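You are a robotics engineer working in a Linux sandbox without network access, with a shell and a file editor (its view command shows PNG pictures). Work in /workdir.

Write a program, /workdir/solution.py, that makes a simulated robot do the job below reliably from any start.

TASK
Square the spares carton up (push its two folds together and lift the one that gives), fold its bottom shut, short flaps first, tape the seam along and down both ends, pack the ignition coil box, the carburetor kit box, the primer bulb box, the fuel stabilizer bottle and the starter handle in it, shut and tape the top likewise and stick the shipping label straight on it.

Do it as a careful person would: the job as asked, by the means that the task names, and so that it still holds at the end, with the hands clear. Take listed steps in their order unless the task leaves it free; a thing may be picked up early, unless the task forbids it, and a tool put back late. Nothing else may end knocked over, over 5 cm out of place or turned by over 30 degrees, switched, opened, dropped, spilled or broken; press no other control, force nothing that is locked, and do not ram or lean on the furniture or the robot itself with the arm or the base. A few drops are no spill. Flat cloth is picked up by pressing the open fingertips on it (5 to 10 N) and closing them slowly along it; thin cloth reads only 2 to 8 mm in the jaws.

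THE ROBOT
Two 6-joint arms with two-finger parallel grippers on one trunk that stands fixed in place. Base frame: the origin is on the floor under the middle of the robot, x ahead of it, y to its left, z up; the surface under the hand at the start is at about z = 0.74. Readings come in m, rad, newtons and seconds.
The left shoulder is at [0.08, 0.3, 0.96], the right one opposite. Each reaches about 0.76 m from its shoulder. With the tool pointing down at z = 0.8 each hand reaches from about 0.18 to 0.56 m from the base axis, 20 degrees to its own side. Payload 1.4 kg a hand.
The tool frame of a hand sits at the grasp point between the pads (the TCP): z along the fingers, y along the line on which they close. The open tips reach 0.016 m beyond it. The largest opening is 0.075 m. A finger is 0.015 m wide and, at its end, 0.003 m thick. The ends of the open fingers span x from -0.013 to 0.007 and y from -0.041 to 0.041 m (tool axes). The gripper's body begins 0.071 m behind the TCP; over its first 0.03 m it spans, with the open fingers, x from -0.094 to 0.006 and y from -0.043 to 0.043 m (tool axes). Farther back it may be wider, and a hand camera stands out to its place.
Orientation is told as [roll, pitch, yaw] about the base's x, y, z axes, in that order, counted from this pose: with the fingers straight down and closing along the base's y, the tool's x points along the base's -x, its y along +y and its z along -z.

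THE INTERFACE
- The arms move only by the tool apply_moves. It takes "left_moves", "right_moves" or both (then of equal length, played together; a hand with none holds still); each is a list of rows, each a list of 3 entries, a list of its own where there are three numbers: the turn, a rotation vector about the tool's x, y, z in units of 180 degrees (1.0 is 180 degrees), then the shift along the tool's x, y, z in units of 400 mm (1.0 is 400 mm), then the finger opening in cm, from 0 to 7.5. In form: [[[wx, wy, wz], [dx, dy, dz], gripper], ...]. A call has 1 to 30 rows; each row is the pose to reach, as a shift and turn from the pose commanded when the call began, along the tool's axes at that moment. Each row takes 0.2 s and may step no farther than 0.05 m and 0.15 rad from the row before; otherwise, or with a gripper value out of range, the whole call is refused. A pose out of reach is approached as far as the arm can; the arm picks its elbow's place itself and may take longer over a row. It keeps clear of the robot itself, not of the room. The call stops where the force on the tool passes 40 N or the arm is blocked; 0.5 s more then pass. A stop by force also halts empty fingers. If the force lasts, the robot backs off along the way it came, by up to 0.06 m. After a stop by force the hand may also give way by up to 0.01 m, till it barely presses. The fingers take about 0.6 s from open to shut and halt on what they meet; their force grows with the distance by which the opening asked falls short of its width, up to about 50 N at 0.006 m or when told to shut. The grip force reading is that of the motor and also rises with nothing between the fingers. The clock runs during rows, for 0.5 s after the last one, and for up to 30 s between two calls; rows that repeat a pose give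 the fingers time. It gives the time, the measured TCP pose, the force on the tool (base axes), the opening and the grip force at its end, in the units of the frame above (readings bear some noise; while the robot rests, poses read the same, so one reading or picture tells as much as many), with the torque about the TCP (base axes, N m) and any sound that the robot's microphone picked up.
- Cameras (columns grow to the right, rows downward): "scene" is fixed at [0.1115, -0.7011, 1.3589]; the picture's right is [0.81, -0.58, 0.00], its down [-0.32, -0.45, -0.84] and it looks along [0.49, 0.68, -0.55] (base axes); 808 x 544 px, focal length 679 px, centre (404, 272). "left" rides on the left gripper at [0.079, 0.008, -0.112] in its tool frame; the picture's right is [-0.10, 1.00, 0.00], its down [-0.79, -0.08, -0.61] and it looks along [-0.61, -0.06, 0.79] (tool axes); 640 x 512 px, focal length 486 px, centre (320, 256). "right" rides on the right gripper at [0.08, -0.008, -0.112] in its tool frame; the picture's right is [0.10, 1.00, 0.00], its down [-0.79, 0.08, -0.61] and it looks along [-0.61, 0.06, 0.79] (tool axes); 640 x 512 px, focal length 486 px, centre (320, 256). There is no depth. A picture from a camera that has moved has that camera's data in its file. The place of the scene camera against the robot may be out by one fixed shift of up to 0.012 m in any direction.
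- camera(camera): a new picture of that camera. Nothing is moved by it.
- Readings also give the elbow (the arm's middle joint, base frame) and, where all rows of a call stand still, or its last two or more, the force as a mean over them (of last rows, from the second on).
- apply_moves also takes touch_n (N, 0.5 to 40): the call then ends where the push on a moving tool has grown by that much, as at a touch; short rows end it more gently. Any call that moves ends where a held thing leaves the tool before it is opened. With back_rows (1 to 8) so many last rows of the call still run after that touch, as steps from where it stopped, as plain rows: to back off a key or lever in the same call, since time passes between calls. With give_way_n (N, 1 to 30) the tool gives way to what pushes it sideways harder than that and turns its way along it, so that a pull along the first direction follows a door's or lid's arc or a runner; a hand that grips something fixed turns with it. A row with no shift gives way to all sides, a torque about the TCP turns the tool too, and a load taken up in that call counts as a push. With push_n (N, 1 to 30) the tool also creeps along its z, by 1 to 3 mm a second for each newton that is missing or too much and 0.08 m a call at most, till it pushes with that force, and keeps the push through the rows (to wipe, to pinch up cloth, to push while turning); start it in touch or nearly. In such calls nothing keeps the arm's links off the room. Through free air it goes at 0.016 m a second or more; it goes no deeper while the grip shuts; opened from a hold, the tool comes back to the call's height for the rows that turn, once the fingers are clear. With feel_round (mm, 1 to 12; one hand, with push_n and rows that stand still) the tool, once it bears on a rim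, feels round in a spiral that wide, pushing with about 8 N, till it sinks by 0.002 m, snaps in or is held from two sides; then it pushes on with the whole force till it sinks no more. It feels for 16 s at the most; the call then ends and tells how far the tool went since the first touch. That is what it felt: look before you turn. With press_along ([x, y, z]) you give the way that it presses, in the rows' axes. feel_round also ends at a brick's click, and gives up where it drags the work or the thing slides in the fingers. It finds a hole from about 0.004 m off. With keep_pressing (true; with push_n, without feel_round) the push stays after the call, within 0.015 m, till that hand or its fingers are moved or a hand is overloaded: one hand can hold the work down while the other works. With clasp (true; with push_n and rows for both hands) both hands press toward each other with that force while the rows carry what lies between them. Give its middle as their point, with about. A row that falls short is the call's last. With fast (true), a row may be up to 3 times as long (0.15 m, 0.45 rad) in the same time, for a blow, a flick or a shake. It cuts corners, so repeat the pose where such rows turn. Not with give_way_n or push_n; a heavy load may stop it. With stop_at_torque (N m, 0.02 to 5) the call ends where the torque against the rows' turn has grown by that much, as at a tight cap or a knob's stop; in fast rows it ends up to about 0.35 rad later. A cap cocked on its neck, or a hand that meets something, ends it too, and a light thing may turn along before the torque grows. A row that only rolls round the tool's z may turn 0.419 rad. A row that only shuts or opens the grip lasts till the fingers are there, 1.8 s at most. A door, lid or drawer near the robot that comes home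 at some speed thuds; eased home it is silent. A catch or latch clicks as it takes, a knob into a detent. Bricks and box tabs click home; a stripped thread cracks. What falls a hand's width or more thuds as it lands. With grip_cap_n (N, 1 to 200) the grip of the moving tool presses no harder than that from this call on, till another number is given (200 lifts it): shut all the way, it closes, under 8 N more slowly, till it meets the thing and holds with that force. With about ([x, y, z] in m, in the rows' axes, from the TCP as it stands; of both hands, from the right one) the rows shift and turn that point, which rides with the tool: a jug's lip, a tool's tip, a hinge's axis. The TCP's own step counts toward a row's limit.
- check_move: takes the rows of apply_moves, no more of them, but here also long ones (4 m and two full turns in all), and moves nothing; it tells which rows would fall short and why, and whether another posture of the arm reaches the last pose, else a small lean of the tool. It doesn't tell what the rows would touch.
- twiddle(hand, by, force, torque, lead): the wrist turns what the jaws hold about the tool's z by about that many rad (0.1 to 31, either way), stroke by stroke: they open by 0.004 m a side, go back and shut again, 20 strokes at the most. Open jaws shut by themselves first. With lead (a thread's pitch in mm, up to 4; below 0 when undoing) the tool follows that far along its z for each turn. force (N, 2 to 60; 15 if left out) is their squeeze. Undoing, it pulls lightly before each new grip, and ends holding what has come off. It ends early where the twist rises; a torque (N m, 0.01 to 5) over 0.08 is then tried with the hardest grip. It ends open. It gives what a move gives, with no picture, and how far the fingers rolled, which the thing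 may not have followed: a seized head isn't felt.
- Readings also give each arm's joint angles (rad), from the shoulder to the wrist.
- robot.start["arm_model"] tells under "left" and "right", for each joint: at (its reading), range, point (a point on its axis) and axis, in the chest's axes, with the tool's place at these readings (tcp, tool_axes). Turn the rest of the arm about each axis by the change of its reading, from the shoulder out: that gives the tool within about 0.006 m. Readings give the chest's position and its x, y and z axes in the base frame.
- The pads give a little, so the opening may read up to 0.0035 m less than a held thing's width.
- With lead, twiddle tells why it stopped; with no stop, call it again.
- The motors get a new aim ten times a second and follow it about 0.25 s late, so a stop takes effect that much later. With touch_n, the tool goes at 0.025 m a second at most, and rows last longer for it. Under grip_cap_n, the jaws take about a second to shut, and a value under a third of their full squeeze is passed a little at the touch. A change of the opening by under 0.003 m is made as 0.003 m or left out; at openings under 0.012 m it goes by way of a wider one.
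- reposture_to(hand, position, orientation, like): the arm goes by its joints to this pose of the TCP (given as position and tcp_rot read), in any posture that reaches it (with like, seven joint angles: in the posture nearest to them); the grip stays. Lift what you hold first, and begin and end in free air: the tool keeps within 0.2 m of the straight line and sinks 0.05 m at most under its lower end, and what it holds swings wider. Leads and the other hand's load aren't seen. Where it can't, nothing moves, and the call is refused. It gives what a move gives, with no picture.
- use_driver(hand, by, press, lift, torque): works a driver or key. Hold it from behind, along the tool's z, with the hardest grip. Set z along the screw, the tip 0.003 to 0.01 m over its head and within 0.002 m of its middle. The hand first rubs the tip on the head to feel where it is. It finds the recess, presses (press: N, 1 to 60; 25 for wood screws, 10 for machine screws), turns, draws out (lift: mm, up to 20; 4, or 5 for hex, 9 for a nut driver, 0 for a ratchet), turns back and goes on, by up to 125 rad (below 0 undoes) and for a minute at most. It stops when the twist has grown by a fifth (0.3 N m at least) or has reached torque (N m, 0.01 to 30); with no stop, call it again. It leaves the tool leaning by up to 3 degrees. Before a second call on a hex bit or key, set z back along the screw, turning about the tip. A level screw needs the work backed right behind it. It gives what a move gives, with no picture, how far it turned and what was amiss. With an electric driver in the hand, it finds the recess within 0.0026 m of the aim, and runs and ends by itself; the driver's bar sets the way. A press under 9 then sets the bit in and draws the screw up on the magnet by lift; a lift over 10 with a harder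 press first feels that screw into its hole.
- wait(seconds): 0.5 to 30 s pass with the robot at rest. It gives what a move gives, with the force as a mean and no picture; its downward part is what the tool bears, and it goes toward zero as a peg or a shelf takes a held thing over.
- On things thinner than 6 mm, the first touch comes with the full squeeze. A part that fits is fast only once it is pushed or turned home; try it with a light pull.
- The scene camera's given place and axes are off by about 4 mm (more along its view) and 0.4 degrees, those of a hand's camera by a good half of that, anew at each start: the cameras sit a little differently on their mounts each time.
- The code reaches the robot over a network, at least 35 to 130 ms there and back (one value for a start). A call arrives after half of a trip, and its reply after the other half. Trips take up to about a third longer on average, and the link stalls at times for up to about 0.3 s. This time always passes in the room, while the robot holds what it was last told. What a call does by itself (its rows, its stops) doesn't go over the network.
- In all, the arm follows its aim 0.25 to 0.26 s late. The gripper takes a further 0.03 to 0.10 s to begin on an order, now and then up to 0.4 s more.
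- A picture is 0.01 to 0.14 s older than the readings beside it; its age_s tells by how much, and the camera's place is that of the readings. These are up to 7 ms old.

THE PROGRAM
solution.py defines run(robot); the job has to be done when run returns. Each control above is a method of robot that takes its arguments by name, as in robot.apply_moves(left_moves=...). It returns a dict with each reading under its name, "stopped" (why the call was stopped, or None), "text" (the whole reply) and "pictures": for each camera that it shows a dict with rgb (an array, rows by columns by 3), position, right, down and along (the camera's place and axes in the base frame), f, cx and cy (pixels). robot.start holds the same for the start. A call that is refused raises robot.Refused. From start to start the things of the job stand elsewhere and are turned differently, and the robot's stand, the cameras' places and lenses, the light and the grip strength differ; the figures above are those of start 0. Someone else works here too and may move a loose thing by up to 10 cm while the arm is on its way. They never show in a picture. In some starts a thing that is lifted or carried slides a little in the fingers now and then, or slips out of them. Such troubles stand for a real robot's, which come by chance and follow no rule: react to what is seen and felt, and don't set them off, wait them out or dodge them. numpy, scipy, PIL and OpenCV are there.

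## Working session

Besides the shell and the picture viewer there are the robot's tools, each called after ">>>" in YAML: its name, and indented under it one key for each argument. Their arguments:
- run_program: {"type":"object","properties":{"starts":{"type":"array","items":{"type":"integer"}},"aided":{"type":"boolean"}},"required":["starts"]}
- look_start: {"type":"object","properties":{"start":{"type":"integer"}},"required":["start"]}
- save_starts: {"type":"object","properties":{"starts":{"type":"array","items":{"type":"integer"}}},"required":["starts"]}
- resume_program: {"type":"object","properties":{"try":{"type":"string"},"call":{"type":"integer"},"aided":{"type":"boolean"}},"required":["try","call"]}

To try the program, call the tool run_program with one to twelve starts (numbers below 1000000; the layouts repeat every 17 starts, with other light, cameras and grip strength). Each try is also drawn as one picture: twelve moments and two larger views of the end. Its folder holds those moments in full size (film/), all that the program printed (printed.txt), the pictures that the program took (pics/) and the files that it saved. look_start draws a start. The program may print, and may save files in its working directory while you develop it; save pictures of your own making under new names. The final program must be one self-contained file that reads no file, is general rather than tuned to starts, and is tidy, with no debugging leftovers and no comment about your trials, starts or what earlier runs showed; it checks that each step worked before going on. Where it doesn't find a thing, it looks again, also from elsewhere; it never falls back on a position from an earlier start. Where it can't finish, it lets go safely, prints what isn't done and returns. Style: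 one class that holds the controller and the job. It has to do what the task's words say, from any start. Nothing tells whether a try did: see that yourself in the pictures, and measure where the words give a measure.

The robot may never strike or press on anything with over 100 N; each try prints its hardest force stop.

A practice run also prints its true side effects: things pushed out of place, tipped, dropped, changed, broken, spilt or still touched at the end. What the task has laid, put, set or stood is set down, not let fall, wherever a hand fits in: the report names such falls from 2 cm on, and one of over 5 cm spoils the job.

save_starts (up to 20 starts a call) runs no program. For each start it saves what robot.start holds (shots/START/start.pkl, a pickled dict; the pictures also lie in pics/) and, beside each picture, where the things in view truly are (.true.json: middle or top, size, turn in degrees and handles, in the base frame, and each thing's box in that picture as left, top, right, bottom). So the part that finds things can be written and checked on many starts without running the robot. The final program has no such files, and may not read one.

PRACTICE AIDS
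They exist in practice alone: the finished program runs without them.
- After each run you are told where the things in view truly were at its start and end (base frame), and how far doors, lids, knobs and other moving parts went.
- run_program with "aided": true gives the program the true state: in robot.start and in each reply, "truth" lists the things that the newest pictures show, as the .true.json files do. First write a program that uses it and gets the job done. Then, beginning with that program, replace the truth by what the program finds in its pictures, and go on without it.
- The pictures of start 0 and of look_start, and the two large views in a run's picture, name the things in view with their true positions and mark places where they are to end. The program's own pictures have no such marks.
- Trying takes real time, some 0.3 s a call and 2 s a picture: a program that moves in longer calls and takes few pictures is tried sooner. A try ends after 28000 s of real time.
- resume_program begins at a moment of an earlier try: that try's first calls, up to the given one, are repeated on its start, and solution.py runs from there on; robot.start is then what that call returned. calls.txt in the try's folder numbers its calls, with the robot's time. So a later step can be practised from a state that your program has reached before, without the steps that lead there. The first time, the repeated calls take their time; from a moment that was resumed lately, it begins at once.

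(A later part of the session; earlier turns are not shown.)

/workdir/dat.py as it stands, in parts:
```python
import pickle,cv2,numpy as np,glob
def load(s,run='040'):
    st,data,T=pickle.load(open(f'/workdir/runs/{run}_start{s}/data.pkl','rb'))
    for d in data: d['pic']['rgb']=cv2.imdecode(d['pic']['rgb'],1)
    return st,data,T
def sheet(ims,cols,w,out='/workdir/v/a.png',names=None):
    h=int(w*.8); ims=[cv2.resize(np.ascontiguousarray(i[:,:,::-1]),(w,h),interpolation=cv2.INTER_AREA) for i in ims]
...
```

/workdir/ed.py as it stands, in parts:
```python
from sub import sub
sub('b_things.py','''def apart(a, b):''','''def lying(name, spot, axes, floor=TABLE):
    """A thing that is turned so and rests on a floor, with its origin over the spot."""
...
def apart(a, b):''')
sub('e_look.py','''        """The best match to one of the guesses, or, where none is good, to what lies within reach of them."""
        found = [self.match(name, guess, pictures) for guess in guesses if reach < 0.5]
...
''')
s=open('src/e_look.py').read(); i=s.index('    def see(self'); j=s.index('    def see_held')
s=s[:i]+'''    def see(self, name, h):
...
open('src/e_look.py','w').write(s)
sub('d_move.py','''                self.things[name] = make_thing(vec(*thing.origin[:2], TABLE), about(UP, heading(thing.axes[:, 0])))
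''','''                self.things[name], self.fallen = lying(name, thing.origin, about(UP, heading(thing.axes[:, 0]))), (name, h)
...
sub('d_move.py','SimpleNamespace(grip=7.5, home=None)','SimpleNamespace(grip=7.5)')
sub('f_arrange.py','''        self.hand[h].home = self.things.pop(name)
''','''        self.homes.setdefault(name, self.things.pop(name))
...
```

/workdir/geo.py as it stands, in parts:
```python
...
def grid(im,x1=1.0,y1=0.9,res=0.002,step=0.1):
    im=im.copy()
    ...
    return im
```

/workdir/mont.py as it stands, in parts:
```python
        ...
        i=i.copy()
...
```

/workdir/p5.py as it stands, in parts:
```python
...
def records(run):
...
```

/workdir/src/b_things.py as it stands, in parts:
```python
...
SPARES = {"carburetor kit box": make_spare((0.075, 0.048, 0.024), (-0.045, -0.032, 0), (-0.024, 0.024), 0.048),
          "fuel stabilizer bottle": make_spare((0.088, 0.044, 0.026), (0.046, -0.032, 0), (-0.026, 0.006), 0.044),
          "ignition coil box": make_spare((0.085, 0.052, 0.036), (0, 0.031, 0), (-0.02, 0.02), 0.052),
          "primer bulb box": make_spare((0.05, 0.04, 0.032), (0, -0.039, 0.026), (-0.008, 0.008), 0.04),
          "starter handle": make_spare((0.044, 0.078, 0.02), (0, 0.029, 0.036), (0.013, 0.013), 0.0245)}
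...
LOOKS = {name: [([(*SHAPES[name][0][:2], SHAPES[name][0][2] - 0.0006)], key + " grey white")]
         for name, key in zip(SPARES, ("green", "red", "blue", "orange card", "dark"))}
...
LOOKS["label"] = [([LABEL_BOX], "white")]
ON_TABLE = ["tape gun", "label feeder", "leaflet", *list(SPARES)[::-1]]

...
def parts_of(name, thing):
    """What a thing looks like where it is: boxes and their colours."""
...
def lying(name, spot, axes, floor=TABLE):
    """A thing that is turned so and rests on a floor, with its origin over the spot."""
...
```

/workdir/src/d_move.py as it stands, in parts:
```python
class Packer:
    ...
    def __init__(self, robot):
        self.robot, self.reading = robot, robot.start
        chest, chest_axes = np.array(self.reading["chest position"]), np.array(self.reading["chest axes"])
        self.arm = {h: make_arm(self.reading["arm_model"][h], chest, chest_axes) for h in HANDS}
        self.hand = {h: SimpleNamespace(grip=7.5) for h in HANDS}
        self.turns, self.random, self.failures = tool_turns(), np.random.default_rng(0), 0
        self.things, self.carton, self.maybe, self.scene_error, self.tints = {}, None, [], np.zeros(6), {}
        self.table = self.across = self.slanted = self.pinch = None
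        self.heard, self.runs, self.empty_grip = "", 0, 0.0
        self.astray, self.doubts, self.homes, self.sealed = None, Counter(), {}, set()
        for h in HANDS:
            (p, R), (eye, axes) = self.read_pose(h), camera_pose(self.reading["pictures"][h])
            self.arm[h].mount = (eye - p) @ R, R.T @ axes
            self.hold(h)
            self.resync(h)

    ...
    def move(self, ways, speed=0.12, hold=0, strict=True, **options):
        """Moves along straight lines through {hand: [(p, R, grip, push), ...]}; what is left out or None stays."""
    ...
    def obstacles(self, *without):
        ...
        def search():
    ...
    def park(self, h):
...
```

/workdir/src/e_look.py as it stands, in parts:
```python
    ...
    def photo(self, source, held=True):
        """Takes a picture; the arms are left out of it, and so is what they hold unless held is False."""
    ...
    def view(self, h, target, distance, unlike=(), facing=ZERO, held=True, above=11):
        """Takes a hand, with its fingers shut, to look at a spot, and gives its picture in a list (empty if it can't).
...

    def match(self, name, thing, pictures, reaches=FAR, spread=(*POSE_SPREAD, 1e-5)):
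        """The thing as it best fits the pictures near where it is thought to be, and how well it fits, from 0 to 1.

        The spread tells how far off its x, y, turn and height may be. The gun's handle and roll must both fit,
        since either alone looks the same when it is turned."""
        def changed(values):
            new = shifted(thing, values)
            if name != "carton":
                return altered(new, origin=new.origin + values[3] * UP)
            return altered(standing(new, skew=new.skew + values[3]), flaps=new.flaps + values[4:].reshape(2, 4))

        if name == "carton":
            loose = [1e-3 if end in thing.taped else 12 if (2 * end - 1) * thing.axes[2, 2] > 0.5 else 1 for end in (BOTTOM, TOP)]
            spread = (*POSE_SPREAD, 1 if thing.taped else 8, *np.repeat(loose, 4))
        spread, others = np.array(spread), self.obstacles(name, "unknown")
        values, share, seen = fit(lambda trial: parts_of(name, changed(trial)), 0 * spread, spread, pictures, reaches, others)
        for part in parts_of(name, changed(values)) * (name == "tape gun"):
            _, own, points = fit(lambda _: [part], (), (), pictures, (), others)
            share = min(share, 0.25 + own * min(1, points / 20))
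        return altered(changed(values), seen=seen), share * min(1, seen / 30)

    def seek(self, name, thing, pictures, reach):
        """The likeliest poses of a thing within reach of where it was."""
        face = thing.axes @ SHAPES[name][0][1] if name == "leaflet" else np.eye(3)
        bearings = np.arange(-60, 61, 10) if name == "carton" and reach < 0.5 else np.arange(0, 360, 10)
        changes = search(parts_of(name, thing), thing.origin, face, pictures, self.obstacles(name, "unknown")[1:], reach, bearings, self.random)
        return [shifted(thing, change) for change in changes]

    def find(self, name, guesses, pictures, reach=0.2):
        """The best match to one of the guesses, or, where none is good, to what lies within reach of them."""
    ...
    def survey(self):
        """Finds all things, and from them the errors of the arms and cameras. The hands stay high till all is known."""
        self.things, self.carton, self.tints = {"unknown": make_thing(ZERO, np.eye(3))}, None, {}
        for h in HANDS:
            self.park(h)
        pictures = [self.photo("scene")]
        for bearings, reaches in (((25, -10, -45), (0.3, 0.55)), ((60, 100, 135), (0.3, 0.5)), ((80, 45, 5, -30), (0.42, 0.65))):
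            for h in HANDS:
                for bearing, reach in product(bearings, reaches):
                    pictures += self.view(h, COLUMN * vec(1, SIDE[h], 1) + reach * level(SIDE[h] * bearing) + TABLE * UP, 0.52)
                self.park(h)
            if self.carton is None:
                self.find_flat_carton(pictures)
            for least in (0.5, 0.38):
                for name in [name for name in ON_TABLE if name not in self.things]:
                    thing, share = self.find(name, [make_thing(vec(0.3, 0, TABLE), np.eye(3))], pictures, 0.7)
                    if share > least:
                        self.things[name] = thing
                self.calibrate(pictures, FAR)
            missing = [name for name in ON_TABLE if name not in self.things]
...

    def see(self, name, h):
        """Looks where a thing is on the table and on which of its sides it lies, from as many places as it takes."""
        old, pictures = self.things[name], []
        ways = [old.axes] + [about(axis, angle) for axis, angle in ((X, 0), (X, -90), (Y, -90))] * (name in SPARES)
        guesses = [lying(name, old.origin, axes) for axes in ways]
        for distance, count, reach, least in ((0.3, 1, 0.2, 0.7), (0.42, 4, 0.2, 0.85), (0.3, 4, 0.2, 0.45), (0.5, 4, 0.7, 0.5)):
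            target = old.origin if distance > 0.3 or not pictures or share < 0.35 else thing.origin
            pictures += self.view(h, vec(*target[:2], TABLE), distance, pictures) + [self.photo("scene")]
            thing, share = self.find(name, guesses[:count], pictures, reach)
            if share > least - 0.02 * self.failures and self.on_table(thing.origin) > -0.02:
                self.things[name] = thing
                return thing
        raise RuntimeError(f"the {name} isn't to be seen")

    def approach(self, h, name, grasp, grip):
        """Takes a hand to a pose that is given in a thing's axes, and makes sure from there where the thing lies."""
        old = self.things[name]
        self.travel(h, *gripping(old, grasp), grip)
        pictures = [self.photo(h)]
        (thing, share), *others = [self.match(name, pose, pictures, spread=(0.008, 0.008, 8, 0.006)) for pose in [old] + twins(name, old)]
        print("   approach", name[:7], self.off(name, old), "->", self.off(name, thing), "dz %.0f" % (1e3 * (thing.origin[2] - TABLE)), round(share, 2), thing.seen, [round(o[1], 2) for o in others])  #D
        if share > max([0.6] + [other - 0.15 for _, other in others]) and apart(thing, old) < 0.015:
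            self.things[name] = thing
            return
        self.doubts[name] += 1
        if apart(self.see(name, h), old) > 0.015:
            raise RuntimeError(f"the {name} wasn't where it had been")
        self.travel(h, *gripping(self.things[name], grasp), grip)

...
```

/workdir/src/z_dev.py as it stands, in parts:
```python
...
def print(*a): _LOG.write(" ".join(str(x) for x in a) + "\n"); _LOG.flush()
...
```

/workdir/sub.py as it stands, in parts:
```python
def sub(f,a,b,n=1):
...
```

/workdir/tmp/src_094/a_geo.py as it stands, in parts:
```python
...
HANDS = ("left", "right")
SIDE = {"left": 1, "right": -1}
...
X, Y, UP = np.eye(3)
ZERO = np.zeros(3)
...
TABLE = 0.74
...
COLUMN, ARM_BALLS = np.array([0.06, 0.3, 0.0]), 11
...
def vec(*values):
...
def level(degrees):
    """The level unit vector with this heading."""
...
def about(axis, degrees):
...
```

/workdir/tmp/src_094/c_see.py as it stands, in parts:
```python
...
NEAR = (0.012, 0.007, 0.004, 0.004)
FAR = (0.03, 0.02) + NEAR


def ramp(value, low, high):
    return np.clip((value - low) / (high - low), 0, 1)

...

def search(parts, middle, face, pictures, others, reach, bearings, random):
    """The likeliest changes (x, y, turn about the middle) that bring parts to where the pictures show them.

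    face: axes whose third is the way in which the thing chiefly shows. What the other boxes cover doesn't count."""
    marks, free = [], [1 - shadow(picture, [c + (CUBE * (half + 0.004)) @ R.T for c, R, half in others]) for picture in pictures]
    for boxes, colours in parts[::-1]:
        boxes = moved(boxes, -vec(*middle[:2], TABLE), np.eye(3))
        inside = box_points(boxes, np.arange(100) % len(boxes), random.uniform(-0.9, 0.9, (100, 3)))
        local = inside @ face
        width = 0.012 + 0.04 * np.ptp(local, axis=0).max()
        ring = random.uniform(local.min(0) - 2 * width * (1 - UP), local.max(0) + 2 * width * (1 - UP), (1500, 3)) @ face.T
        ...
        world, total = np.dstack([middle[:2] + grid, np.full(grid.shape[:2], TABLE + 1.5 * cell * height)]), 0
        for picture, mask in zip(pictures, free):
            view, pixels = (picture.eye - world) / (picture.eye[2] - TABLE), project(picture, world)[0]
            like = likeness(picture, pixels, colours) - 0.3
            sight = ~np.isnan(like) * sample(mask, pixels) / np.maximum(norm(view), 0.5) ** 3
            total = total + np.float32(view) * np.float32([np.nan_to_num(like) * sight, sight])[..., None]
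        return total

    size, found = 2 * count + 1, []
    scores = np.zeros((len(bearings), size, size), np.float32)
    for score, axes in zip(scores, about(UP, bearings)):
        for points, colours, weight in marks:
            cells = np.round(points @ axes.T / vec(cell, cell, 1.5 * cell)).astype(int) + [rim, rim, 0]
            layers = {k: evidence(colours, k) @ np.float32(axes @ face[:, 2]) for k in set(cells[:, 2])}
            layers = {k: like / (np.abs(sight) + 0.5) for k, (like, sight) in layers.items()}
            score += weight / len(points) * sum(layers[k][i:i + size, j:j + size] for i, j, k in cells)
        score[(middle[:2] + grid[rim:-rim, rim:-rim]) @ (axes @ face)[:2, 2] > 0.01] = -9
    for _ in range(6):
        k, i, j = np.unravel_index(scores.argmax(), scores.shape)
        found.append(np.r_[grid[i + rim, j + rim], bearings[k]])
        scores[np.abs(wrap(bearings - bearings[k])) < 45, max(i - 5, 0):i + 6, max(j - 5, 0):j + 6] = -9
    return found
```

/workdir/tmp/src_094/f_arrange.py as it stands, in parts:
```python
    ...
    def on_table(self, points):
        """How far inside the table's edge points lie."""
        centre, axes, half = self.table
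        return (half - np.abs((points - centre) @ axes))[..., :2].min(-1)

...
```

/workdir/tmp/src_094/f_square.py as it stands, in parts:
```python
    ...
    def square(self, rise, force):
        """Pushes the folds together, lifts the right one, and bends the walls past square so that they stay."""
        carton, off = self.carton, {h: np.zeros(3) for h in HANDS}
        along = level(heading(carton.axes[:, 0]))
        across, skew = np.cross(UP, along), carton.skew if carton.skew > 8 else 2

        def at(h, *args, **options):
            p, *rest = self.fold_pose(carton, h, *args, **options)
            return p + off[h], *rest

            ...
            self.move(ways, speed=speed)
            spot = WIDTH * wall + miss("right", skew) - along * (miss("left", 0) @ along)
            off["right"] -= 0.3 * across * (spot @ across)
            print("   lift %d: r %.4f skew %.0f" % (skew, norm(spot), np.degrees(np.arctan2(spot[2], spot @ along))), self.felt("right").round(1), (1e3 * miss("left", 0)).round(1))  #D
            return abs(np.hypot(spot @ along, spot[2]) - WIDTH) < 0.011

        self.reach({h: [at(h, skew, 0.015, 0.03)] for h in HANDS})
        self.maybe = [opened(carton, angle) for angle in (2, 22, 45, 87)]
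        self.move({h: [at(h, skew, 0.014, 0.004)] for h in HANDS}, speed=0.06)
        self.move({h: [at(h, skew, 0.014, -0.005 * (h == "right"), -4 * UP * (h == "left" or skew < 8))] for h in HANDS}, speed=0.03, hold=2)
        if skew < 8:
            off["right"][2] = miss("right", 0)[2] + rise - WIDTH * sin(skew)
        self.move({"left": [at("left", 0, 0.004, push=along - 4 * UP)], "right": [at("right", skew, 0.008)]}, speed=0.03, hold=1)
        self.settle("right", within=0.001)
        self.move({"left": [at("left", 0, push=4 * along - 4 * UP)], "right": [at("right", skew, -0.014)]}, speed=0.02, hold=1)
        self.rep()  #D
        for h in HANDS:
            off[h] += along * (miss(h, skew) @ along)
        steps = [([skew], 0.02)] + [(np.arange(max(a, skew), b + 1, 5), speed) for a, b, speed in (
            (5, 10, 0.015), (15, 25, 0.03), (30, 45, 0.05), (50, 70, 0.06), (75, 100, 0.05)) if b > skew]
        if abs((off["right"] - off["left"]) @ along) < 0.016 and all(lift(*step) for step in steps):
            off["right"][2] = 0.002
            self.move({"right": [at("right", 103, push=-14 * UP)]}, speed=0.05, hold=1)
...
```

```bash
cd /workdir && python3 - <<'E'
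from sub import sub
sub('f_square.py','''        self.move({h: [at(h, skew, 0.014, 0.004)] for h in HANDS}, speed=0.06)
        self.move({h: [at(h, skew, 0.014, -0.005 * (h == "right"), -4 * UP * (h == "left" or skew < 8))] for h in HANDS}, speed=0.03, hold=2)
''','''        self.move({h: [at(h, skew, 0.012, 0.004)] for h in HANDS}, speed=0.06)
        self.move({h: [at(h, skew, 0.012, -0.005 * (h == "right"), -4 * UP * (h == "left" or skew < 8))] for h in HANDS}, speed=0.03, hold=2)
''')
sub('f_square.py','''        self.move({"left": [at("left", 0, 0.004, push=along - 4 * UP)], "right": [at("right", skew, 0.008)]}, speed=0.03, hold=1)
''','''        self.move({"right": [at("right", skew, 0.008)]}, speed=0.03, hold=1)
''')
sub('f_square.py','''self.move({"left": [at("left", 0, push=4 * along - 4 * UP)], "right": [at("right", skew, -0.014)]}, speed=0.02, hold=1)''',
'''self.move({"left": [(None, None, None, 3 * along - 4 * UP)], "right": [at("right", skew, -0.025)]}, speed=0.02, hold=1)''')
sub('f_square.py','''        """Pushes the folds together, lifts the right one, and bends the walls past square so that they stay."""''',
'''        """Pushes the right fold toward the left hand, lifts it, and bends the walls past square so that they stay."""''')
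E
sed -n '/slipped out of the left/,$p' runs/094_start61/log.txt | cut -c1-230 | head -24; grep -n -B4 -A26 "slipped out of the right hand" runs/094_start65/log.txt | tail -42 | cut -c1-230; cat src/i_pack.py | sed -n 1,60p
```

```text
Trouble: the starter handle has slipped out of the left hand
    at check_holds:774 < play:822 < play:2410 < travel:1025 < put:1372 #637
== trouble #638 at [0.393 0.002 0.79 ] x -90.7 z [ 0. -0.  1.] skew 88 bot [? ? ? ?] top [0 -45 ? ?]
   find carton #646 -6 -2 -0 mm 0.3 deg sk 88/88 0.96 337
   find starter #649 -110 356 mm -171.6 deg 0.00 37 | -141 497 mm -111.6 deg 0.00 19
   find starter #652 -176 403 mm 140.4 deg 0.02 46 | -174 404 mm 80.0 deg 0.02 46
   find starter #656 -304 394 mm 178.4 deg 0.02 46 | -172 402 mm 98.4 deg 0.02 57
   find starter #659 -673 -342 mm 33.5 deg 0.54 104 | -650 -343 mm -144.5 deg 0.50 120
Trouble: the starter handle isn't to be seen
    at see:1311 < recover:2299 < attempt:2312 #659
== trouble #660 at [0.393 0.002 0.79 ] x -90.6 z [0. 0. 1.] skew 88 bot [? ? 90 90] top [0 -45 1 -42]
   find carton #668 -5 -1 -0 mm 0.4 deg sk 88/88 0.92 302
   find starter #671 -110 356 mm -171.6 deg 0.00 27 | -190 396 mm 28.4 deg 0.00 27
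   find starter #675 -110 356 mm -171.6 deg 0.00 34 | -110 356 mm 120.0 deg 0.00 33
   find starter #678 -277 427 mm 30.0 deg 0.02 61 | -110 356 mm -171.6 deg 0.00 72
   find starter #681 -675 -312 mm -58.0 deg 0.40 104 | -647 -337 mm 124.4 deg 0.33 96
Trouble: the starter handle isn't to be seen
    at see:1311 < recover:2299 < attempt:2312 #681
== trouble #682 at [0.393 0.002 0.79 ] x -90.6 z [0. 0. 1.] skew 88 bot [? 90 ? 90] top [0 -45 1 -42]
   find carton #690 -8 -1 -0 mm 0.4 deg sk 88/88 0.84 340
   find starter #693 -110 356 mm -171.6 deg 0.00 26 | -195 503 mm 78.4 deg 0.00 4
   find starter #696 -312 376 mm 127.5 deg 0.13 24 | -284 374 mm 33.2 deg 0.03 6
   find starter #699 -316 377 mm -97.6 deg 0.10 25 | -310 357 mm -5.0 deg 0.07 27
   find starter #702 -672 -346 mm 36.4 deg 0.47 112 | -651 -342 mm 124.2 deg 0.47 116
171-   #353 run -0.108 -0.034 n -0.2 side 1.5 Fn 5.4 drag 3.6 sh [ 3. -2. -4.]
172-  TEXT 354 ['heard: rip']
173-   #354 run -0.109 -0.018 n 0.6 side 0.5 Fn 5.4 drag 3.0 sh [ 3. -1. -4.]
174-   #355 run -0.108 -0.017 n -0.2 side 0.8 Fn 5.4 drag 2.9 sh [ 4. -1. -4.]
175-   #356 run -0.109 -0.015 n 0.6 side -1.2 Fn 5.4 drag 3.7 sh [ 4. -1. -4.]
176-   #357 run -0.067 0.003 n -41.6 side -4.3 Fn 1.1 drag 0.2 sh [ 4. -2. -4.]
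177-  TEXT 361 ['heard: rip']
178-   #361 run -0.092 -0.007 n -6.6 side 7.7 Fn 5.6 drag 0.3 sh [-3.  1. -4.]
179-   #362 run -0.094 -0.001 n -0.6 side 3.2 Fn 7.0 drag 0.3 sh [-1.  3. -9.]
180-  TEXT 363 ['heard: rip, rip']
--
209-   #384 run 0.105 -0.038 n -3.4 side -5.3 Fn 3.9 drag -0.4 sh [13. -0. -3.]
210-   #385 run 0.107 -0.045 n -1.0 side -5.5 Fn 3.9 drag -0.5 sh [14. -3. -3.]
211-  TEXT 386 ['heard: snap']
212-  STOP 390 ['heard: thud', 'stopped in row 30 (right hand): the held thing left the tool; the commanded pose is now the measured one']
213:Trouble: the tape gun has slipped out of the right hand
214-    at check_holds:774 < play:822 < play:2410 < travel:1025 < put:1372 #390
215-== trouble #391 at [ 0.425 -0.016  0.864] x -34.9 z [-0. -0. -1.] skew 87 bot [90 95 ? ?] top [? 0 ? ?]
216-   find carton #399 -4 -1 -1 mm -0.0 deg sk 87/87 0.98 221 | -4 -2 -1 mm -0.0 deg sk 87/87 0.88 201
217-   find tape gu #399 21 43 mm 48.2 deg 0.25 42 | -31 131 mm 120.7 deg 0.08 75
218-   find tape gu #402 -16 77 mm 146.0 deg 0.25 94 | 28 34 mm 45.0 deg 0.25 72
219-   find tape gu #406 -52 39 mm -128.0 deg 0.25 70 | -7 78 mm 134.3 deg 0.24 186
220-   find tape gu #409 27 31 mm 36.0 deg 0.25 159 | 13 10 mm -2.2 deg 0.25 137
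221-   find tape gu #412 657 683 mm 16.3 deg 0.16 180 | 489 465 mm 112.6 deg 0.15 252
222-Trouble: the tape gun isn't to be seen
223-    at see:1311 < recover:2299 < attempt:2312 #412
224-== trouble #413 at [ 0.424 -0.016  0.864] x -35.0 z [-0.  0. -1.] skew 87 bot [90 95 90 92] top [? ? ? 0]
225-   find carton #421 -3 -1 -1 mm -0.1 deg sk 87/87 1.00 229
226-   find tape gu #421 -0 78 mm 34.5 deg 0.12 42 | 110 96 mm 74.9 deg 0.01 88
227-   find tape gu #424 33 32 mm 42.6 deg 0.23 27 | -23 74 mm 164.8 deg 0.20 97
228-   find tape gu #428 124 -7 mm -155.7 deg 0.15 93 | -73 93 mm 27.7 deg 0.11 131
229-   find tape gu #432 26 29 mm 33.9 deg 0.25 170 | -26 78 mm 160.5 deg 0.20 295
230-   find tape gu #435 -8 0 mm -33.7 deg 0.38 235 | -8 0 mm -33.9 deg 0.36 234
231-Trouble: the tape gun isn't to be seen
232-    at see:1311 < recover:2299 < attempt:2312 #435
233-== trouble #436 at [ 0.424 -0.016  0.864] x -35.0 z [-0.  0. -1.] skew 87 bot [90 95 90 92] top [? ? ? 0]
234-   find carton #444 -4 -3 -1 mm -0.1 deg sk 87/87 0.93 226
235-   find tape gu #444 67 32 mm 44.1 deg 0.11 47 | -57 123 mm 161.1 deg 0.08 60
236-   find tape gu #447 25 41 mm 57.8 deg 0.27 147 | 46 163 mm -10.1 deg 0.10 135
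237-   find tape gu #450 -102 26 mm -15.8 deg 0.19 122 | -150 153 mm 149.5 deg 0.07 145
238-   find tape gu #453 -102 26 mm -15.9 deg 0.19 122 | 36 74 mm 20.4 deg 0.04 363
239-   find tape gu #457 399 433 mm -177.4 deg 0.22 218 | 89 -141 mm -168.5 deg 0.22 58

    # ------------------------------------------------------------ packing

    def plan_stowing(self, name):
        axes, slot = about(UP, heading(seam(self.carton, 90)[1])), SPARES[name].slot
        goal = make_thing(self.carton.origin - (HEIGHT / 2 - 1.5 * CARD) * UP + axes @ slot, axes)
        return self.plan_move(name, goal, HEIGHT + 0.03 - slot[2], np.sign(slot[1]) * vec(0, 5, 10, 14, 17))

    def packed(self, name):
        return box_distance(self.things[name].origin, [(self.carton.origin, self.carton.axes, vec(LENGTH, WIDTH, 1) / 2)])[0] < 0

    def pack(self, name):
        for tries in range(5):
            if self.packed(name):
                return
            self.stand(TOP, self.across)
            plan = self.things[name].axes[2, 2] > 0.5 and self.doubts[name] < 2 and self.plan_stowing(name)
            if plan and (plan.worth > 0.3 or tries):
                self.transfer(name, plan)
                self.trace("packed", plan.hand)  #D
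                self.see_carton()
            else:
                self.bring(name, self.work_zone())
        raise RuntimeError(f"the {name} can't be put into the carton")

    # ------------------------------------------------------------ the label

    @staticmethod
    def label_spot(carton, pinch):
        """Where the label is to lie: lengthwise on one of the flaps, with its y away from the end that is pinched."""
        top, along = seam(carton, 70)
        return make_thing(top + pinch.flap * LABEL_ASIDE * np.cross(along, UP), about(UP, heading(along) - 90))

    def label_pose(self, carton, pinch, angle, rise=0.0, back=0.0):
        """The tool pose in which the label's free end lies on its spot and the label rises from there at this angle."""
        span = 0.99 * (LABEL[1] - pinch.depth)
        place = vec(pinch.aside, LABEL[1] / 2 - span * cos(angle), span * sin(angle) + rise) - back * level(heading(pinch.axes[:, 2]))
        return gripping(self.label_spot(carton, pinch), (place - pinch.axes @ TIP, pinch.axes))

    def plan_label(self, name, bearing):
        """How the right hand pinches the label, by its end or else by a corner, so that it can also lay it on the carton
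        when that has this bearing. The fingers meet the label tilted; it then lies in their plane, which slopes as it is laid."""
        thing, feeder, carton = self.things[name], self.things["label feeder"], standing(self.carton, origin=self.across.origin)
        carton = shifted(carton, (0, 0, wrap(bearing - heading(carton.axes[:, 0]), 180)))
        depth, least = (0.022, 14) if name == "label" else (0.014, 28)
        skew, tilt, flip, slope = np.array(list(product((0, 45, -45, 60, -60, 75, -75), range(least, 50, 7), (0, 180), (12, 20, 28, 35)))).T
        G, flat = (about(UP, skew) @ about(X, -90 - angle) @ about(UP, flip) for angle in (tilt, 0))
        peel = np.where(skew[:, None] == 0, PEEL, CORNER_PEEL)
        pinches = [SimpleNamespace(aside=0.026 * np.sign(a), depth=depth, flap=1 if a > 0 else -1, slope=b, axes=about(X, -b) @ R, peel=c)
                   for a, b, c, R in zip(skew, slope, peel, flat)]
        g, back = LABEL_END + np.outer([pinch.aside for pinch in pinches], X) + depth * Y - G @ TIP, -flat[:, :, 2]
        boxes = self.obstacles("carton", "label feeder", "label", *SPARES) + moved(SHAPES["label feeder"][:1], feeder.origin, feeder.axes)
        stages = [(thing.origin + (g + shift) @ thing.axes.T, thing.axes @ G, boxes + panels(carton)) for shift in (ZERO, 0.04 * back, peel)]
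        stages += [(*map(np.array, zip(*[self.label_pose(shifted(carton, (0, 0, twist)), pinch, *stage) for pinch in pinches])),
                    boxes, panels(carton)) for stage, twist in product(LAYING, (-4, 4))]
        k, worth = self.best("right", stages, (tilt - least + abs(slope - 28)) / 25 + abs(skew) / 40 + (80 - bearing) / 100, 0)
        print("   label plan", bearing, k is not None and (skew[k], tilt[k], flip[k], slope[k]), round(worth, 2))  #D
        return SimpleNamespace(worth=worth, place=carton, way=k is not None and (g[k], G[k], back[k], pinches[k]))

    def see_label(self):
```

```bash
cd /workdir && cat pv.py; python3 - <<'E'
import sys; sys.argv=['x']
from p5 import *
for run,lo,hi in (('094_start65',391,412),('094_start61',638,660)):
    for d in list(records(run))[1:]:
        if lo<=d['n']<=hi: print(run,d['n'],d['source'],[ (k,v.get('centre'),v.get('yaw'),v.get('tilt'),v.get('foot_top_z')) for k,v in d['truth'].items() if k in (('tape gun',) if '65' in run else ('starter handle',))])
E
sed -n 60,180p src/i_pack.py
```

```text
"""pv.py cols width  run:call:cam[:x0,y0,x1,y1] ..."""
from p5 import *
ims=[]
for a in sys.argv[3:]:
    run,n,cam,*crop=a.split(':'); it=records(run.replace('_','_start')); next(it)
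    d=min((d for d in it if d['source']==cam and abs(d['n']-int(n))<40),key=lambda d:abs(d['n']-int(n)))
    im=cv2.imdecode(d['png'],1)[:,:,::-1].copy()
    if crop: x0,y0,x1,y1=map(int,crop[0].split(',')); im=im[y0:y1,x0:x1]
    w=int(sys.argv[2]); im=cv2.resize(im,(w,w*im.shape[0]//im.shape[1]),interpolation=cv2.INTER_CUBIC if w>im.shape[1] else cv2.INTER_AREA)
    cv2.putText(im,f"{run} #{d['n']}",(4,16),0,.55,(0,255,255),2); ims.append(im)
import mont; mont.mont(ims,'v/a.png',int(sys.argv[1]),1,['']*len(ims))
094_start65 396 left [('tape gun', [0.456, -0.557, 0.767], 118.0, 174, [0.721, 0.812])]
094_start65 398 right []
094_start65 399 scene []
094_start65 401 right [('tape gun', [0.456, -0.557, 0.767], 118.0, 174, [0.721, 0.812])]
094_start65 402 scene [('tape gun', [0.456, -0.557, 0.767], 118.0, 174, [0.721, 0.812])]
094_start65 405 right [('tape gun', [0.456, -0.557, 0.767], 118.0, 174, [0.721, 0.812])]
094_start65 406 scene [('tape gun', [0.456, -0.557, 0.767], 118.0, 174, [0.721, 0.812])]
094_start65 408 right [('tape gun', [0.456, -0.557, 0.767], 118.0, 174, [0.721, 0.812])]
094_start65 409 scene [('tape gun', [0.456, -0.557, 0.767], 118.0, 174, [0.721, 0.812])]
094_start65 411 right [('tape gun', [0.456, -0.557, 0.767], 118.0, 174, [0.721, 0.812])]
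094_start65 412 scene [('tape gun', [0.456, -0.557, 0.767], 118.0, 174, [0.721, 0.812])]
094_start61 643 left [('starter handle', [0.626, -0.296, 0.762], -30.0, 90, [0.74, 0.784])]
094_start61 645 right [('starter handle', [0.626, -0.296, 0.762], -30.0, 90, [0.74, 0.784])]
094_start61 646 scene [('starter handle', [0.626, -0.296, 0.762], -30.0, 90, [0.74, 0.784])]
094_start61 648 left []
094_start61 649 scene []
094_start61 651 left [('starter handle', [0.626, -0.296, 0.762], -30.0, 90, [0.74, 0.784])]
094_start61 652 scene [('starter handle', [0.626, -0.296, 0.762], -30.0, 90, [0.74, 0.784])]
094_start61 655 left []
094_start61 656 scene []
094_start61 658 left []
094_start61 659 scene []
    def see_label(self):
        """Looks whether the label juts from the feeder or has dropped against its front, and tells which of the two to go by."""
        feeder, pictures = self.things["label feeder"], [self.photo("scene")]
        edge = vec(*feeder.origin[:2], TABLE) + feeder.axes @ FEEDER_EDGE
        for facing in (-feeder.axes[:, 1], UP):
            pictures += self.view("right", edge, 0.3, facing=facing)
        guesses = [feeder]
        for lean in range(45, 86, 5):
            axes = feeder.axes @ about(X, lean) @ about(UP, 180)
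            foot = edge + axes[:, 1] * FEEDER_EDGE[2] / sin(lean)
            guesses.append(make_thing(foot - axes @ (LABEL_END + LABEL[1] * Y), axes))
        self.things.pop("label", None)
        label, share = max((self.match("label", guess, pictures, spread=(0.015, 0.015, 8, 0.008)) for guess in guesses),
                           key=lambda found: found[1])
        print("   label lies", label.origin + label.axes @ LABEL_BOX[0], label.axes[:, 2], round(share, 2), label.seen)  #D
        if share < 0.5:
            raise RuntimeError("the label is neither on the feeder nor against it")
        if label.axes[2, 2] > 0.9:
            return "label feeder"
        self.things["label"] = label
        return "label"

    def take_label(self, name, place, axes, back, pinch):
        """Pinches the label, coming along its plane, and draws it off the feeder."""
        self.nudge("right", grip=0, hold=6, grip_cap_n=200)
        self.empty_grip = self.reading["right_grasp_force"]
        self.approach("right", name, (place + (pinch.depth + 0.021) * back, axes), 3.0)
        thing = self.things[name]
        self.move({"right": [gripping(thing, (place + (pinch.depth + 0.011) * back, axes))]}, speed=0.04)
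        self.settle("right")
        self.move({"right": [gripping(thing, (place, axes))]}, speed=0.04)
        self.trace("at label", "right")  #D
        self.nudge("right", grip=0, hold=5, strict=False, grip_cap_n=200)
        print("   label grip", self.reading["right_width"], self.reading["right_grasp_force"], self.empty_grip)  #D
        self.trace("pinched", "right")  #D
        self.hold("right", "label")
        self.pinch = pinch
        self.things.pop("label", None)
        self.nudge("right", thing.axes @ pinch.peel, speed=0.05, strict=False)
        self.trace("peeled", "right")  #D
        hanging = np.array(list(product((-0.025 - pinch.aside, 0.025 - pinch.aside), (0.04, 0.07, 0.1), [0]))) @ about(X, pinch.slope + DROOP)
        self.hand["right"].held = np.c_[hanging @ pinch.axes + TIP, np.full(6, 0.015)]

    def see_pinch(self):
        """Looks from the left hand how far the label has turned between the fingers, so that it is laid straight all the same."""
        pinch, (p, R), sloped = self.pinch, self.pose("right"), about(X, -self.pinch.slope)

        def sheet(change):
            axes = R @ pinch.axes.T @ sloped @ about(UP, change[2]) @ about(X, -DROOP - change[3])
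            return p + R @ TIP + axes @ vec(change[0] - pinch.aside, change[1] + LABEL[1] / 2 - pinch.depth, 0), axes, LABEL_BOX[2]

        middle, axes, _ = sheet(np.zeros(4))
        pictures = self.view("left", middle, 0.28, facing=axes[:, 2], held=False)
        change, share, seen = max((fit(lambda trial: [([sheet(trial)], "white")], vec(0, 0, twist, 0), vec(0.006, 0.006, 20, 5), pictures,
                                       FAR, FURNITURE) for twist in (0, 18, -18)), key=lambda found: found[1])
        t = self.seen.get("shipping label"); print("   pinch seen", f"#{self.n}", change, round(share, 2), seen, round(heading(sheet(change)[1][:, 0]), 1), t and (t["yaw"], t["tilt"], (t["centre"] - sheet(change)[0]).round(3)))  #D
        for part in (1, 0.75, 0.5, 0.25) if share > 0.5 and seen > 30 and abs(change[2]) > 3 else ():
            turned = altered(pinch, axes=sloped @ about(UP, -part * change[2]) @ sloped.T @ pinch.axes)
            if all(self.solve("right", *self.label_pose(self.carton, turned, *stage))[1][0] > 0.02 for stage in LAYING):
                self.pinch = turned
                return

    def lay_label(self):
        """Lands the label's free end, lowers it taut, and lets go while the left hand holds it down."""
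        def pose(*stage):
            return self.label_pose(self.carton, self.pinch, *stage)

        spot, boxes, steep = self.label_spot(self.carton, self.pinch), self.obstacles("carton"), self.pinch.slope + DROOP
        (across, along, _), spots = spot.axes.T, touching(spot.origin, UP, self.turns)
        self.travel("right", *pose(steep, 0.03))
        self.see_pinch()
        low = arm_balls(self.arm["right"], self.solve("right", *pose(5))[0], hand_balls(-1, 0))
        k, _ = self.best("left", [(spots + x * along + z * UP, self.turns, boxes, panels(self.carton), other)
                                  for x, z, other in ((0.035, 0, low), (0.035, 0.03, low), (-0.05, 0, None))],
                         1 + self.turns[:, :, 2] @ unit(UP + 0.5 * along))
        if k is None:
            raise RuntimeError("the left hand can't press the label on")
        self.move({"right": [pose(steep, 0.03)]}, speed=0.06)
        self.check_carton()
        self.settle("right")
        self.trace("over spot", "right", "left")  #D
        self.move({"right": [pose(angle) for angle in np.linspace(steep, 5, 6)]}, speed=0.04)
        self.hold("right")
        self.travel("left", spots[k] + 0.035 * along + 0.03 * UP, self.turns[k], 0)
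        self.move({"left": [(spots[k] + 0.035 * along,), (None, None, None, -6 * UP)]}, speed=0.05)
        self.nudge("right", grip=1.0, hold=2)
        self.move({"right": [pose(5, 0, 0.04), pose(5, 0.04, 0.04)]}, speed=0.04)
        self.park("right")
        way = [(None, None, None, ZERO), (self.aim("left")[0] + 0.008 * UP,)]
        for i, x in enumerate(np.linspace(0.047, -0.047, 6)):
            for y in (0.025, 0, -0.025)[::1 - 2 * (i % 2)]:
                p = spots[k] + x * along + y * across
                way += [(p + gap * UP, None, None, -push * UP) for gap, push in (
                    (0.008, 0), (0, 2.4), (0, 4.8), (0, 4.8), (0, 2.4), (0.008, 0))]
        self.move({"left": way}, speed=0.14)
        self.nudge("left", 0.04 * UP)
        self.trace("labelled", "left")  #D

    def label(self):
        if not self.hand["right"].load:
            name = self.see_label() if self.failures else "label feeder"
            plan = self.good_enough((self.plan_label(name, bearing) for bearing in range(80, 19, -10)), 0.7)
            if not plan.way:
                raise RuntimeError("the label is out of reach")
            self.stand(TOP, plan.place)
            self.park("left")
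            self.take_label(name, *plan.way)
        self.lay_label()

    def check_label(self):
        """Looks whether the label lies straight on the top."""
        self.see_carton()
        guess = self.label_spot(self.carton, self.pinch)
        pictures = [picture for h in HANDS for picture in self.view(h, guess.origin, 0.3, facing=UP)]
        change, share, seen = fit(lambda trial: [(moved([(ZERO, *LABEL_BOX[1:])], **vars(shifted(guess, trial))), "white")],
                                  ZERO, POSE_SPREAD, pictures, FAR, FURNITURE)
        print("   label seen", change, round(share, 2), seen, self.T.get("shipping label", {}).get("yaw"))  #D
        if share < 0.5 or abs(change[2]) > 8:
            raise RuntimeError("the label doesn't lie straight on the carton")
```

```bash
cd /workdir && python3 pv.py 3 520 094_65:405:right 094_65:408:right 094_65:406:scene 094_61:645:right 094_61:646:scene 094_61:651:left
```

```text
(no output)
```

View /workdir/v/a.png

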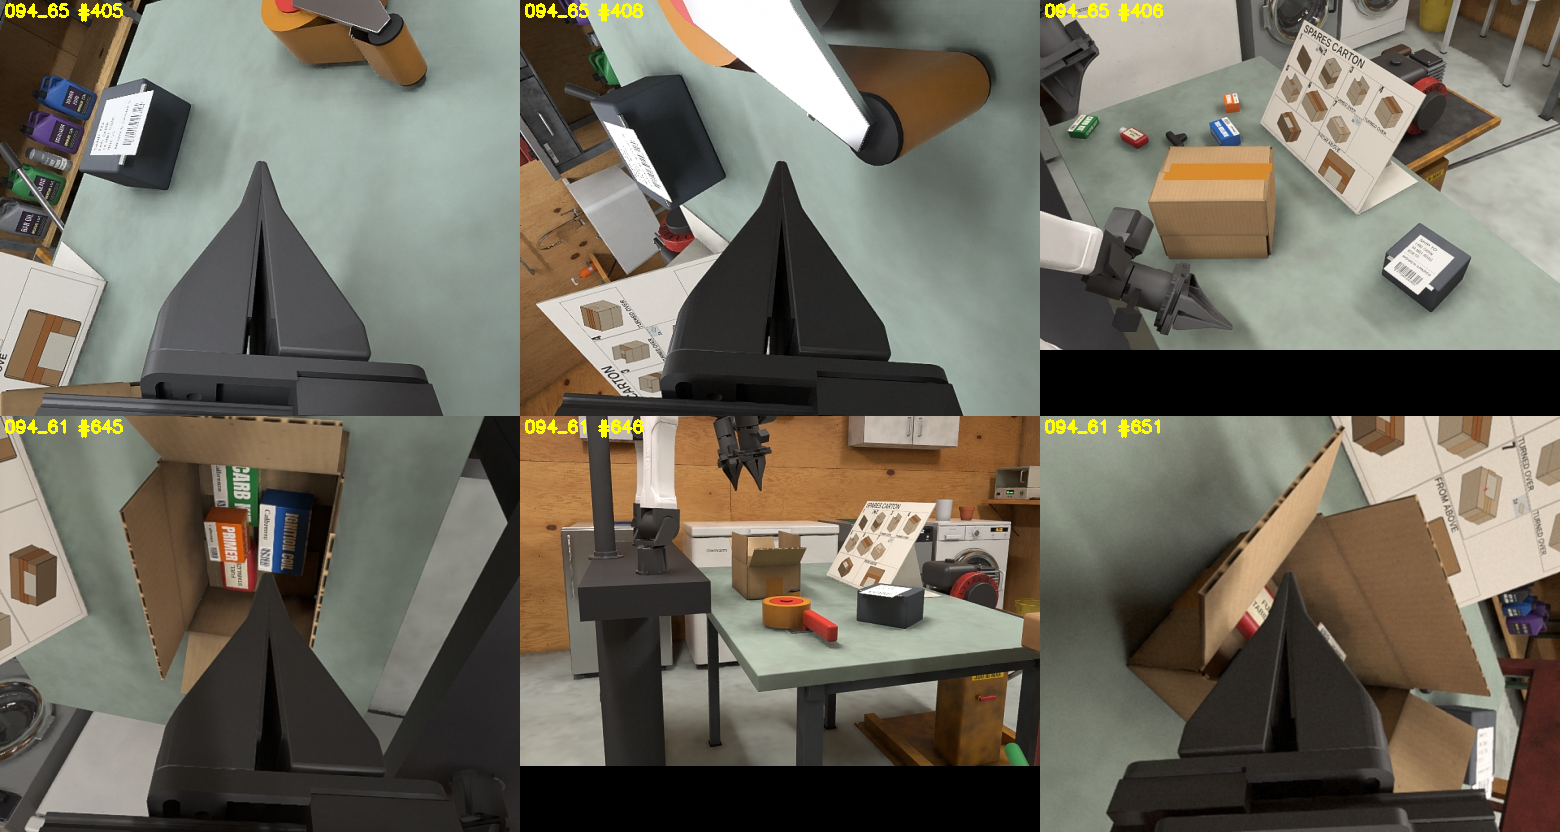

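```bash
cd /workdir && cat > p45.py <<'E'
import re,glob,pickle,sys
from p5 import records,np
N=0
for f in sorted(glob.glob('runs/0[789]?_start*/log.txt')):
    run=f.split('/')[1]
    if run[:3] not in ('073','074','075','084','089','094'): continue
    N+=1; L=open(f).read(); ev=re.findall(r"Trouble: the (.*?) (?:has slipped out of the (\w+) hand|isn't between the fingers)\n\s+at (.*?) #(\d+)",L)
    if not ev: continue
    recs=[(d['n'],d['truth']) for d in list(records(run))[1:]]
    for name,h,at,n in ev:
        n=int(n); key='shipping label' if name=='label' else name
        t=next((T[key] for k,T in recs if n<k<n+40 and key in T),None)
        done='Not done' not in L
        print(run[:3],run[9:],name[:7],'<'.join(x.split(':')[0] for x in at.split(' < ')[3:]),n,t and (t['centre'],t['yaw'],t['tilt']),'OK' if done else 'FAIL')
print(N)
E
python3 p45.py; grep -h "side effects" runs/094_start65/printed.txt runs/094_start65/*.txt | head -2
```

```text
073 1 carbure move<nudge 416 ([0.476, 0.326, 0.752], -176.0, 0) FAIL
073 1 starter move<nudge 592 ([0.374, 0.357, 0.75], 101.0, 0) FAIL
073 10 starter travel<put 92 ([0.396, 0.35, 0.762], -108.0, 90) FAIL
073 6 fuel st travel<put 529 ([0.54, 0.27, 0.753], -8.0, 0) FAIL
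073 8 starter travel<put 698 ([0.466, 0.148, 0.785], 91.0, 90) FAIL
074 10 fuel st move<nudge 157 ([0.522, 0.159, 0.753], -37.0, 0) OK
074 14 tape gu travel<put 351 ([0.478, -0.227, 0.769], 161.0, 0) FAIL
074 14 tape gu travel<roll_tape 379 ([0.529, -0.44, 0.769], 82.0, 0) FAIL
074 14 label move<nudge 927 ([0.617, -0.361, 0.794], -82.0, 71) FAIL
074 14 label move<nudge 1011 ([0.617, -0.361, 0.794], -82.0, 71) FAIL
074 16 tape gu move<nudge 639 ([0.422, -0.438, 0.769], 78.0, 0) OK
074 6 fuel st move<back_off 459 ([0.435, 0.289, 0.753], 24.0, 0) OK
074 6 fuel st travel<put 487 ([0.435, 0.269, 0.753], 40.0, 0) OK
075 17 starter move<nudge 89 ([0.257, 0.344, 0.75], -89.0, 0) OK
084 32 ignitio move<let_go 738 ([0.42, -0.279, 0.758], 5.0, 0) FAIL
084 32 tape gu travel<put 965 ([-0.148, -0.556, 0.769], 52.0, 0) FAIL
089 49 starter travel<put 812 ([0.168, -0.558, 0.76], -49.0, 140) FAIL
089 50 tape gu move<nudge 268 ([0.404, -0.427, 0.769], 96.0, 0) OK
089 50 fuel st travel<put 483 ([0.52, 0.353, 0.753], 12.0, 0) OK
089 50 starter travel<put 641 ([0.371, 0.334, 0.75], -112.0, 0) OK
089 51 ignitio travel<put 556 ([0.637, 0.153, 0.758], -87.0, 0) OK
094 55 carbure travel<put 484 ([0.378, 0.23, 0.752], -157.0, 0) OK
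094 61 starter travel<put 637 ([0.626, -0.296, 0.762], -30.0, 90) FAIL
094 65 tape gu move<nudge 320 ([0.389, -0.424, 0.769], 88.0, 0) FAIL
094 65 tape gu travel<put 390 ([0.456, -0.557, 0.767], 118.0, 174) FAIL
72
```

```bash
cd /workdir && python3 - <<'E'
from sub import sub
sub('c_see.py','''def search(parts, middle, face, pictures, others, reach, bearings, random):
    """The likeliest changes (x, y, turn about the middle) that bring parts to where the pictures show them.
''','''def search(parts, middle, face, pictures, others, reach, bearings, on_table, random):
    """The likeliest changes (x, y, turn about the middle) that bring parts to where the pictures show them on the table.
''')
sub('c_see.py','''    size, found = 2 * count + 1, []
''','''    size, spots, found = 2 * count + 1, middle[:2] + grid[rim:-rim, rim:-rim], []
''')
sub('c_see.py','''        score[(middle[:2] + grid[rim:-rim, rim:-rim]) @ (axes @ face)[:2, 2] > 0.01] = -9
''','''        score[(spots @ (axes @ face)[:2, 2] > 0.01) | (on_table(spots) < -0.02)] = -9
''')
sub('c_see.py','''FAR = (0.03, 0.02) + NEAR
''','''FAR = (0.03, 0.02) + NEAR

# Where the table is looked over: bearings and distances from each arm's column, the likeliest places first.
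SCANS = ((25, -10, -45), (0.3, 0.55)), ((60, 100, 135), (0.3, 0.5)), ((80, 45, 5, -30), (0.42, 0.65))
''')
sub('e_look.py','''        changes = search(parts_of(name, thing), thing.origin, face, pictures, self.obstacles(name, "unknown")[1:], reach, bearings, self.random)
''','''        others = self.obstacles(name, "unknown")[1:]
        changes = search(parts_of(name, thing), thing.origin, face, pictures, others, reach, bearings, self.on_table, self.random)
''')
sub('f_arrange.py','''        return (half - np.abs((points - centre) @ axes))[..., :2].min(-1)''','''        return (half[:2] - np.abs((points[..., :2] - centre[:2]) @ axes[:2, :2])).min(-1)''')
sub('d_move.py','''        self.table = self.across = self.slanted = self.pinch = None
''','''        self.table, self.across, self.slanted, self.pinch = (ZERO, np.eye(3), np.full(3, np.inf)), None, None, None
''')
sub('e_look.py','''        for bearings, reaches in (((25, -10, -45), (0.3, 0.55)), ((60, 100, 135), (0.3, 0.5)), ((80, 45, 5, -30), (0.42, 0.65))):
            for h in HANDS:
                for bearing, reach in product(bearings, reaches):
                    pictures += self.view(h, COLUMN * vec(1, SIDE[h], 1) + reach * level(SIDE[h] * bearing) + TABLE * UP, 0.52)
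                self.park(h)
''','''        for scan in SCANS:
            pictures += self.scan(*scan)
''')
sub('e_look.py','''    def match(self, name''','''    def scan(self, bearings, reaches):
        """Pictures of the table round both arms."""
        pictures = []
        for h in HANDS:
            for bearing, reach in product(bearings, reaches):
                pictures += self.view(h, COLUMN * vec(1, SIDE[h], 1) + reach * level(SIDE[h] * bearing) + TABLE * UP, 0.52)
            self.park(h)
        return pictures

    def match(self, name''')
s=open('src/e_look.py').read(); a=s.index('    def see(self, name, h):'); b=s.index('    def approach(')
s=s[:a]+'''    def see_near(self, name, h, guess):
        """The thing as it lies near a guess, on whichever of its sides, or None; looks from as many places as it takes."""
        guesses, pictures, likely = [lying(name, guess.origin, axes) for axes in (guess.axes, *RESTS[name])], [], guess
        for distance, count, least in ((0.3, 1, 0.7), (0.42, 4, 0.85), (0.3, 4, 0.5)):
            pictures += self.view(h, vec(*likely.origin[:2], TABLE), distance, pictures) + [self.photo("scene")]
            thing, share = self.find(name, guesses[:count], pictures)
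            if share > least - 0.02 * self.failures and self.on_table(thing.origin) > -0.02:
                return thing
            likely = thing if share > 0.35 and count > 1 else guess
        return None

    def see(self, name, h):
        """Looks where a thing lies: near where it was, else all over the table."""
        thing, pictures = self.see_near(name, h, self.things[name]), []
        for scan in SCANS:
            if thing is None:
                pictures += self.scan(*scan)
                likely, share = self.find(name, [lying(name, vec(0.3, 0), axes) for axes in RESTS[name]], pictures, 0.7)
                thing = self.see_near(name, HANDS[int(likely.origin[1] < 0)], likely) if share > 0.3 else None
        if thing is None:
            raise RuntimeError(f"the {name} isn't to be seen")
        self.things[name] = thing
        return thing

'''+s[b:]
open('src/e_look.py','w').write(s)
sub('b_things.py','''ON_TABLE = [''','''
# The ways in which things can rest on the table.
RESTS = dict.fromkeys(LOOKS, [np.eye(3)]) | dict.fromkeys(SPARES, [np.eye(3), about(X, -90), about(Y, -90)])
RESTS["tape gun"] = [np.eye(3), about(X, 180)]
ON_TABLE = [''')
E
grep -n "^HANDS" src/a_geo.py; cat e32.py; cat p16.sh p16.py | head -70
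```

```text
13:HANDS = ("left", "right")
def run(robot):
    d = Dev(robot)
    try: d.work(d.steps())
    except Exception: print(traceback.format_exc()[-900:])
    d.snap("end")
#!/bin/bash
a=(); b=(); i=0; for s in "$@"; do if ((i++ % 2)); then b+=($s); else a+=($s); fi; done
(python3 p16.py ${a[@]} > tmp/o1.txt 2>&1 &  python3 p16.py ${b[@]} > tmp/o2.txt 2>&1; wait); cat tmp/o1.txt tmp/o2.txt | sed 's/#1000000//g;s/  */ /g' | cut -c1-${W:-260}
# offline: whole job on the kinematic stand-in from the surveyed state, with ideal seeing
from plot import *
import p5,fake
for s in map(int,sys.argv[1:]):
    P=layout(s); P.table=pickle.load(open(f'tmp/table{s}.pkl','rb')); log=[]; p5.print=lambda *a:log.append(' '.join(map(str,a))); t=time.time()
    F=fake.Fake(vars(p5),s); P.robot=F; P.reading=F.start; P._fake=True; P.failures=0; P.maybe=[]; P.tints={}
    for h in HANDS: P.arm[h].error=np.zeros(15); P.resync(h)
    p5.FLEX=0*FLEX; p5.STIFFNESS=1e3*STIFFNESS; p5.FRICTION=1e-3*FRICTION
    def approach(h,name,grasp,grip): P.travel(h,*gripping(P.things[name],grasp),grip); F.r[h+'_width']=WARES[name].width if name in WARES else .0003
    def see_carton():
        for h in HANDS:
            if not P.hand[h].load: P.view(h,P.carton.origin,.44)
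        return []
    P.approach=approach; P.see_carton=see_carton
    p5.tape_depth=lambda *a:1.; P.see_label=lambda:"label feeder"; P.see_pinch=P.check_label=P.check_carton=P.settle=P.rep=P.see=P.see_held=P.trace=P.snap=P.photo=P.save=lambda *a,**k:0
    P.felt=lambda h:P.hand[h].push
    sq=P.square
    def square(*a):
        c=P.carton; sq(*a); P.carton=opened(c,87.)
    P.square=square
    import itertools; snd=itertools.cycle(["rip snap"]); P.sounds=lambda:next(snd); F.r['right_grasp_force']=0
    P.choose_places(); P.work(P.steps()[1:])
    open(f'tmp/fake{s}.txt','w').write('\n'.join(log))
    print(s,'t',P.reading['t'],'cpu %.0f'%(time.time()-t),*[l for l in log if l.startswith(('Trouble','Not','    at'))][:5])
```

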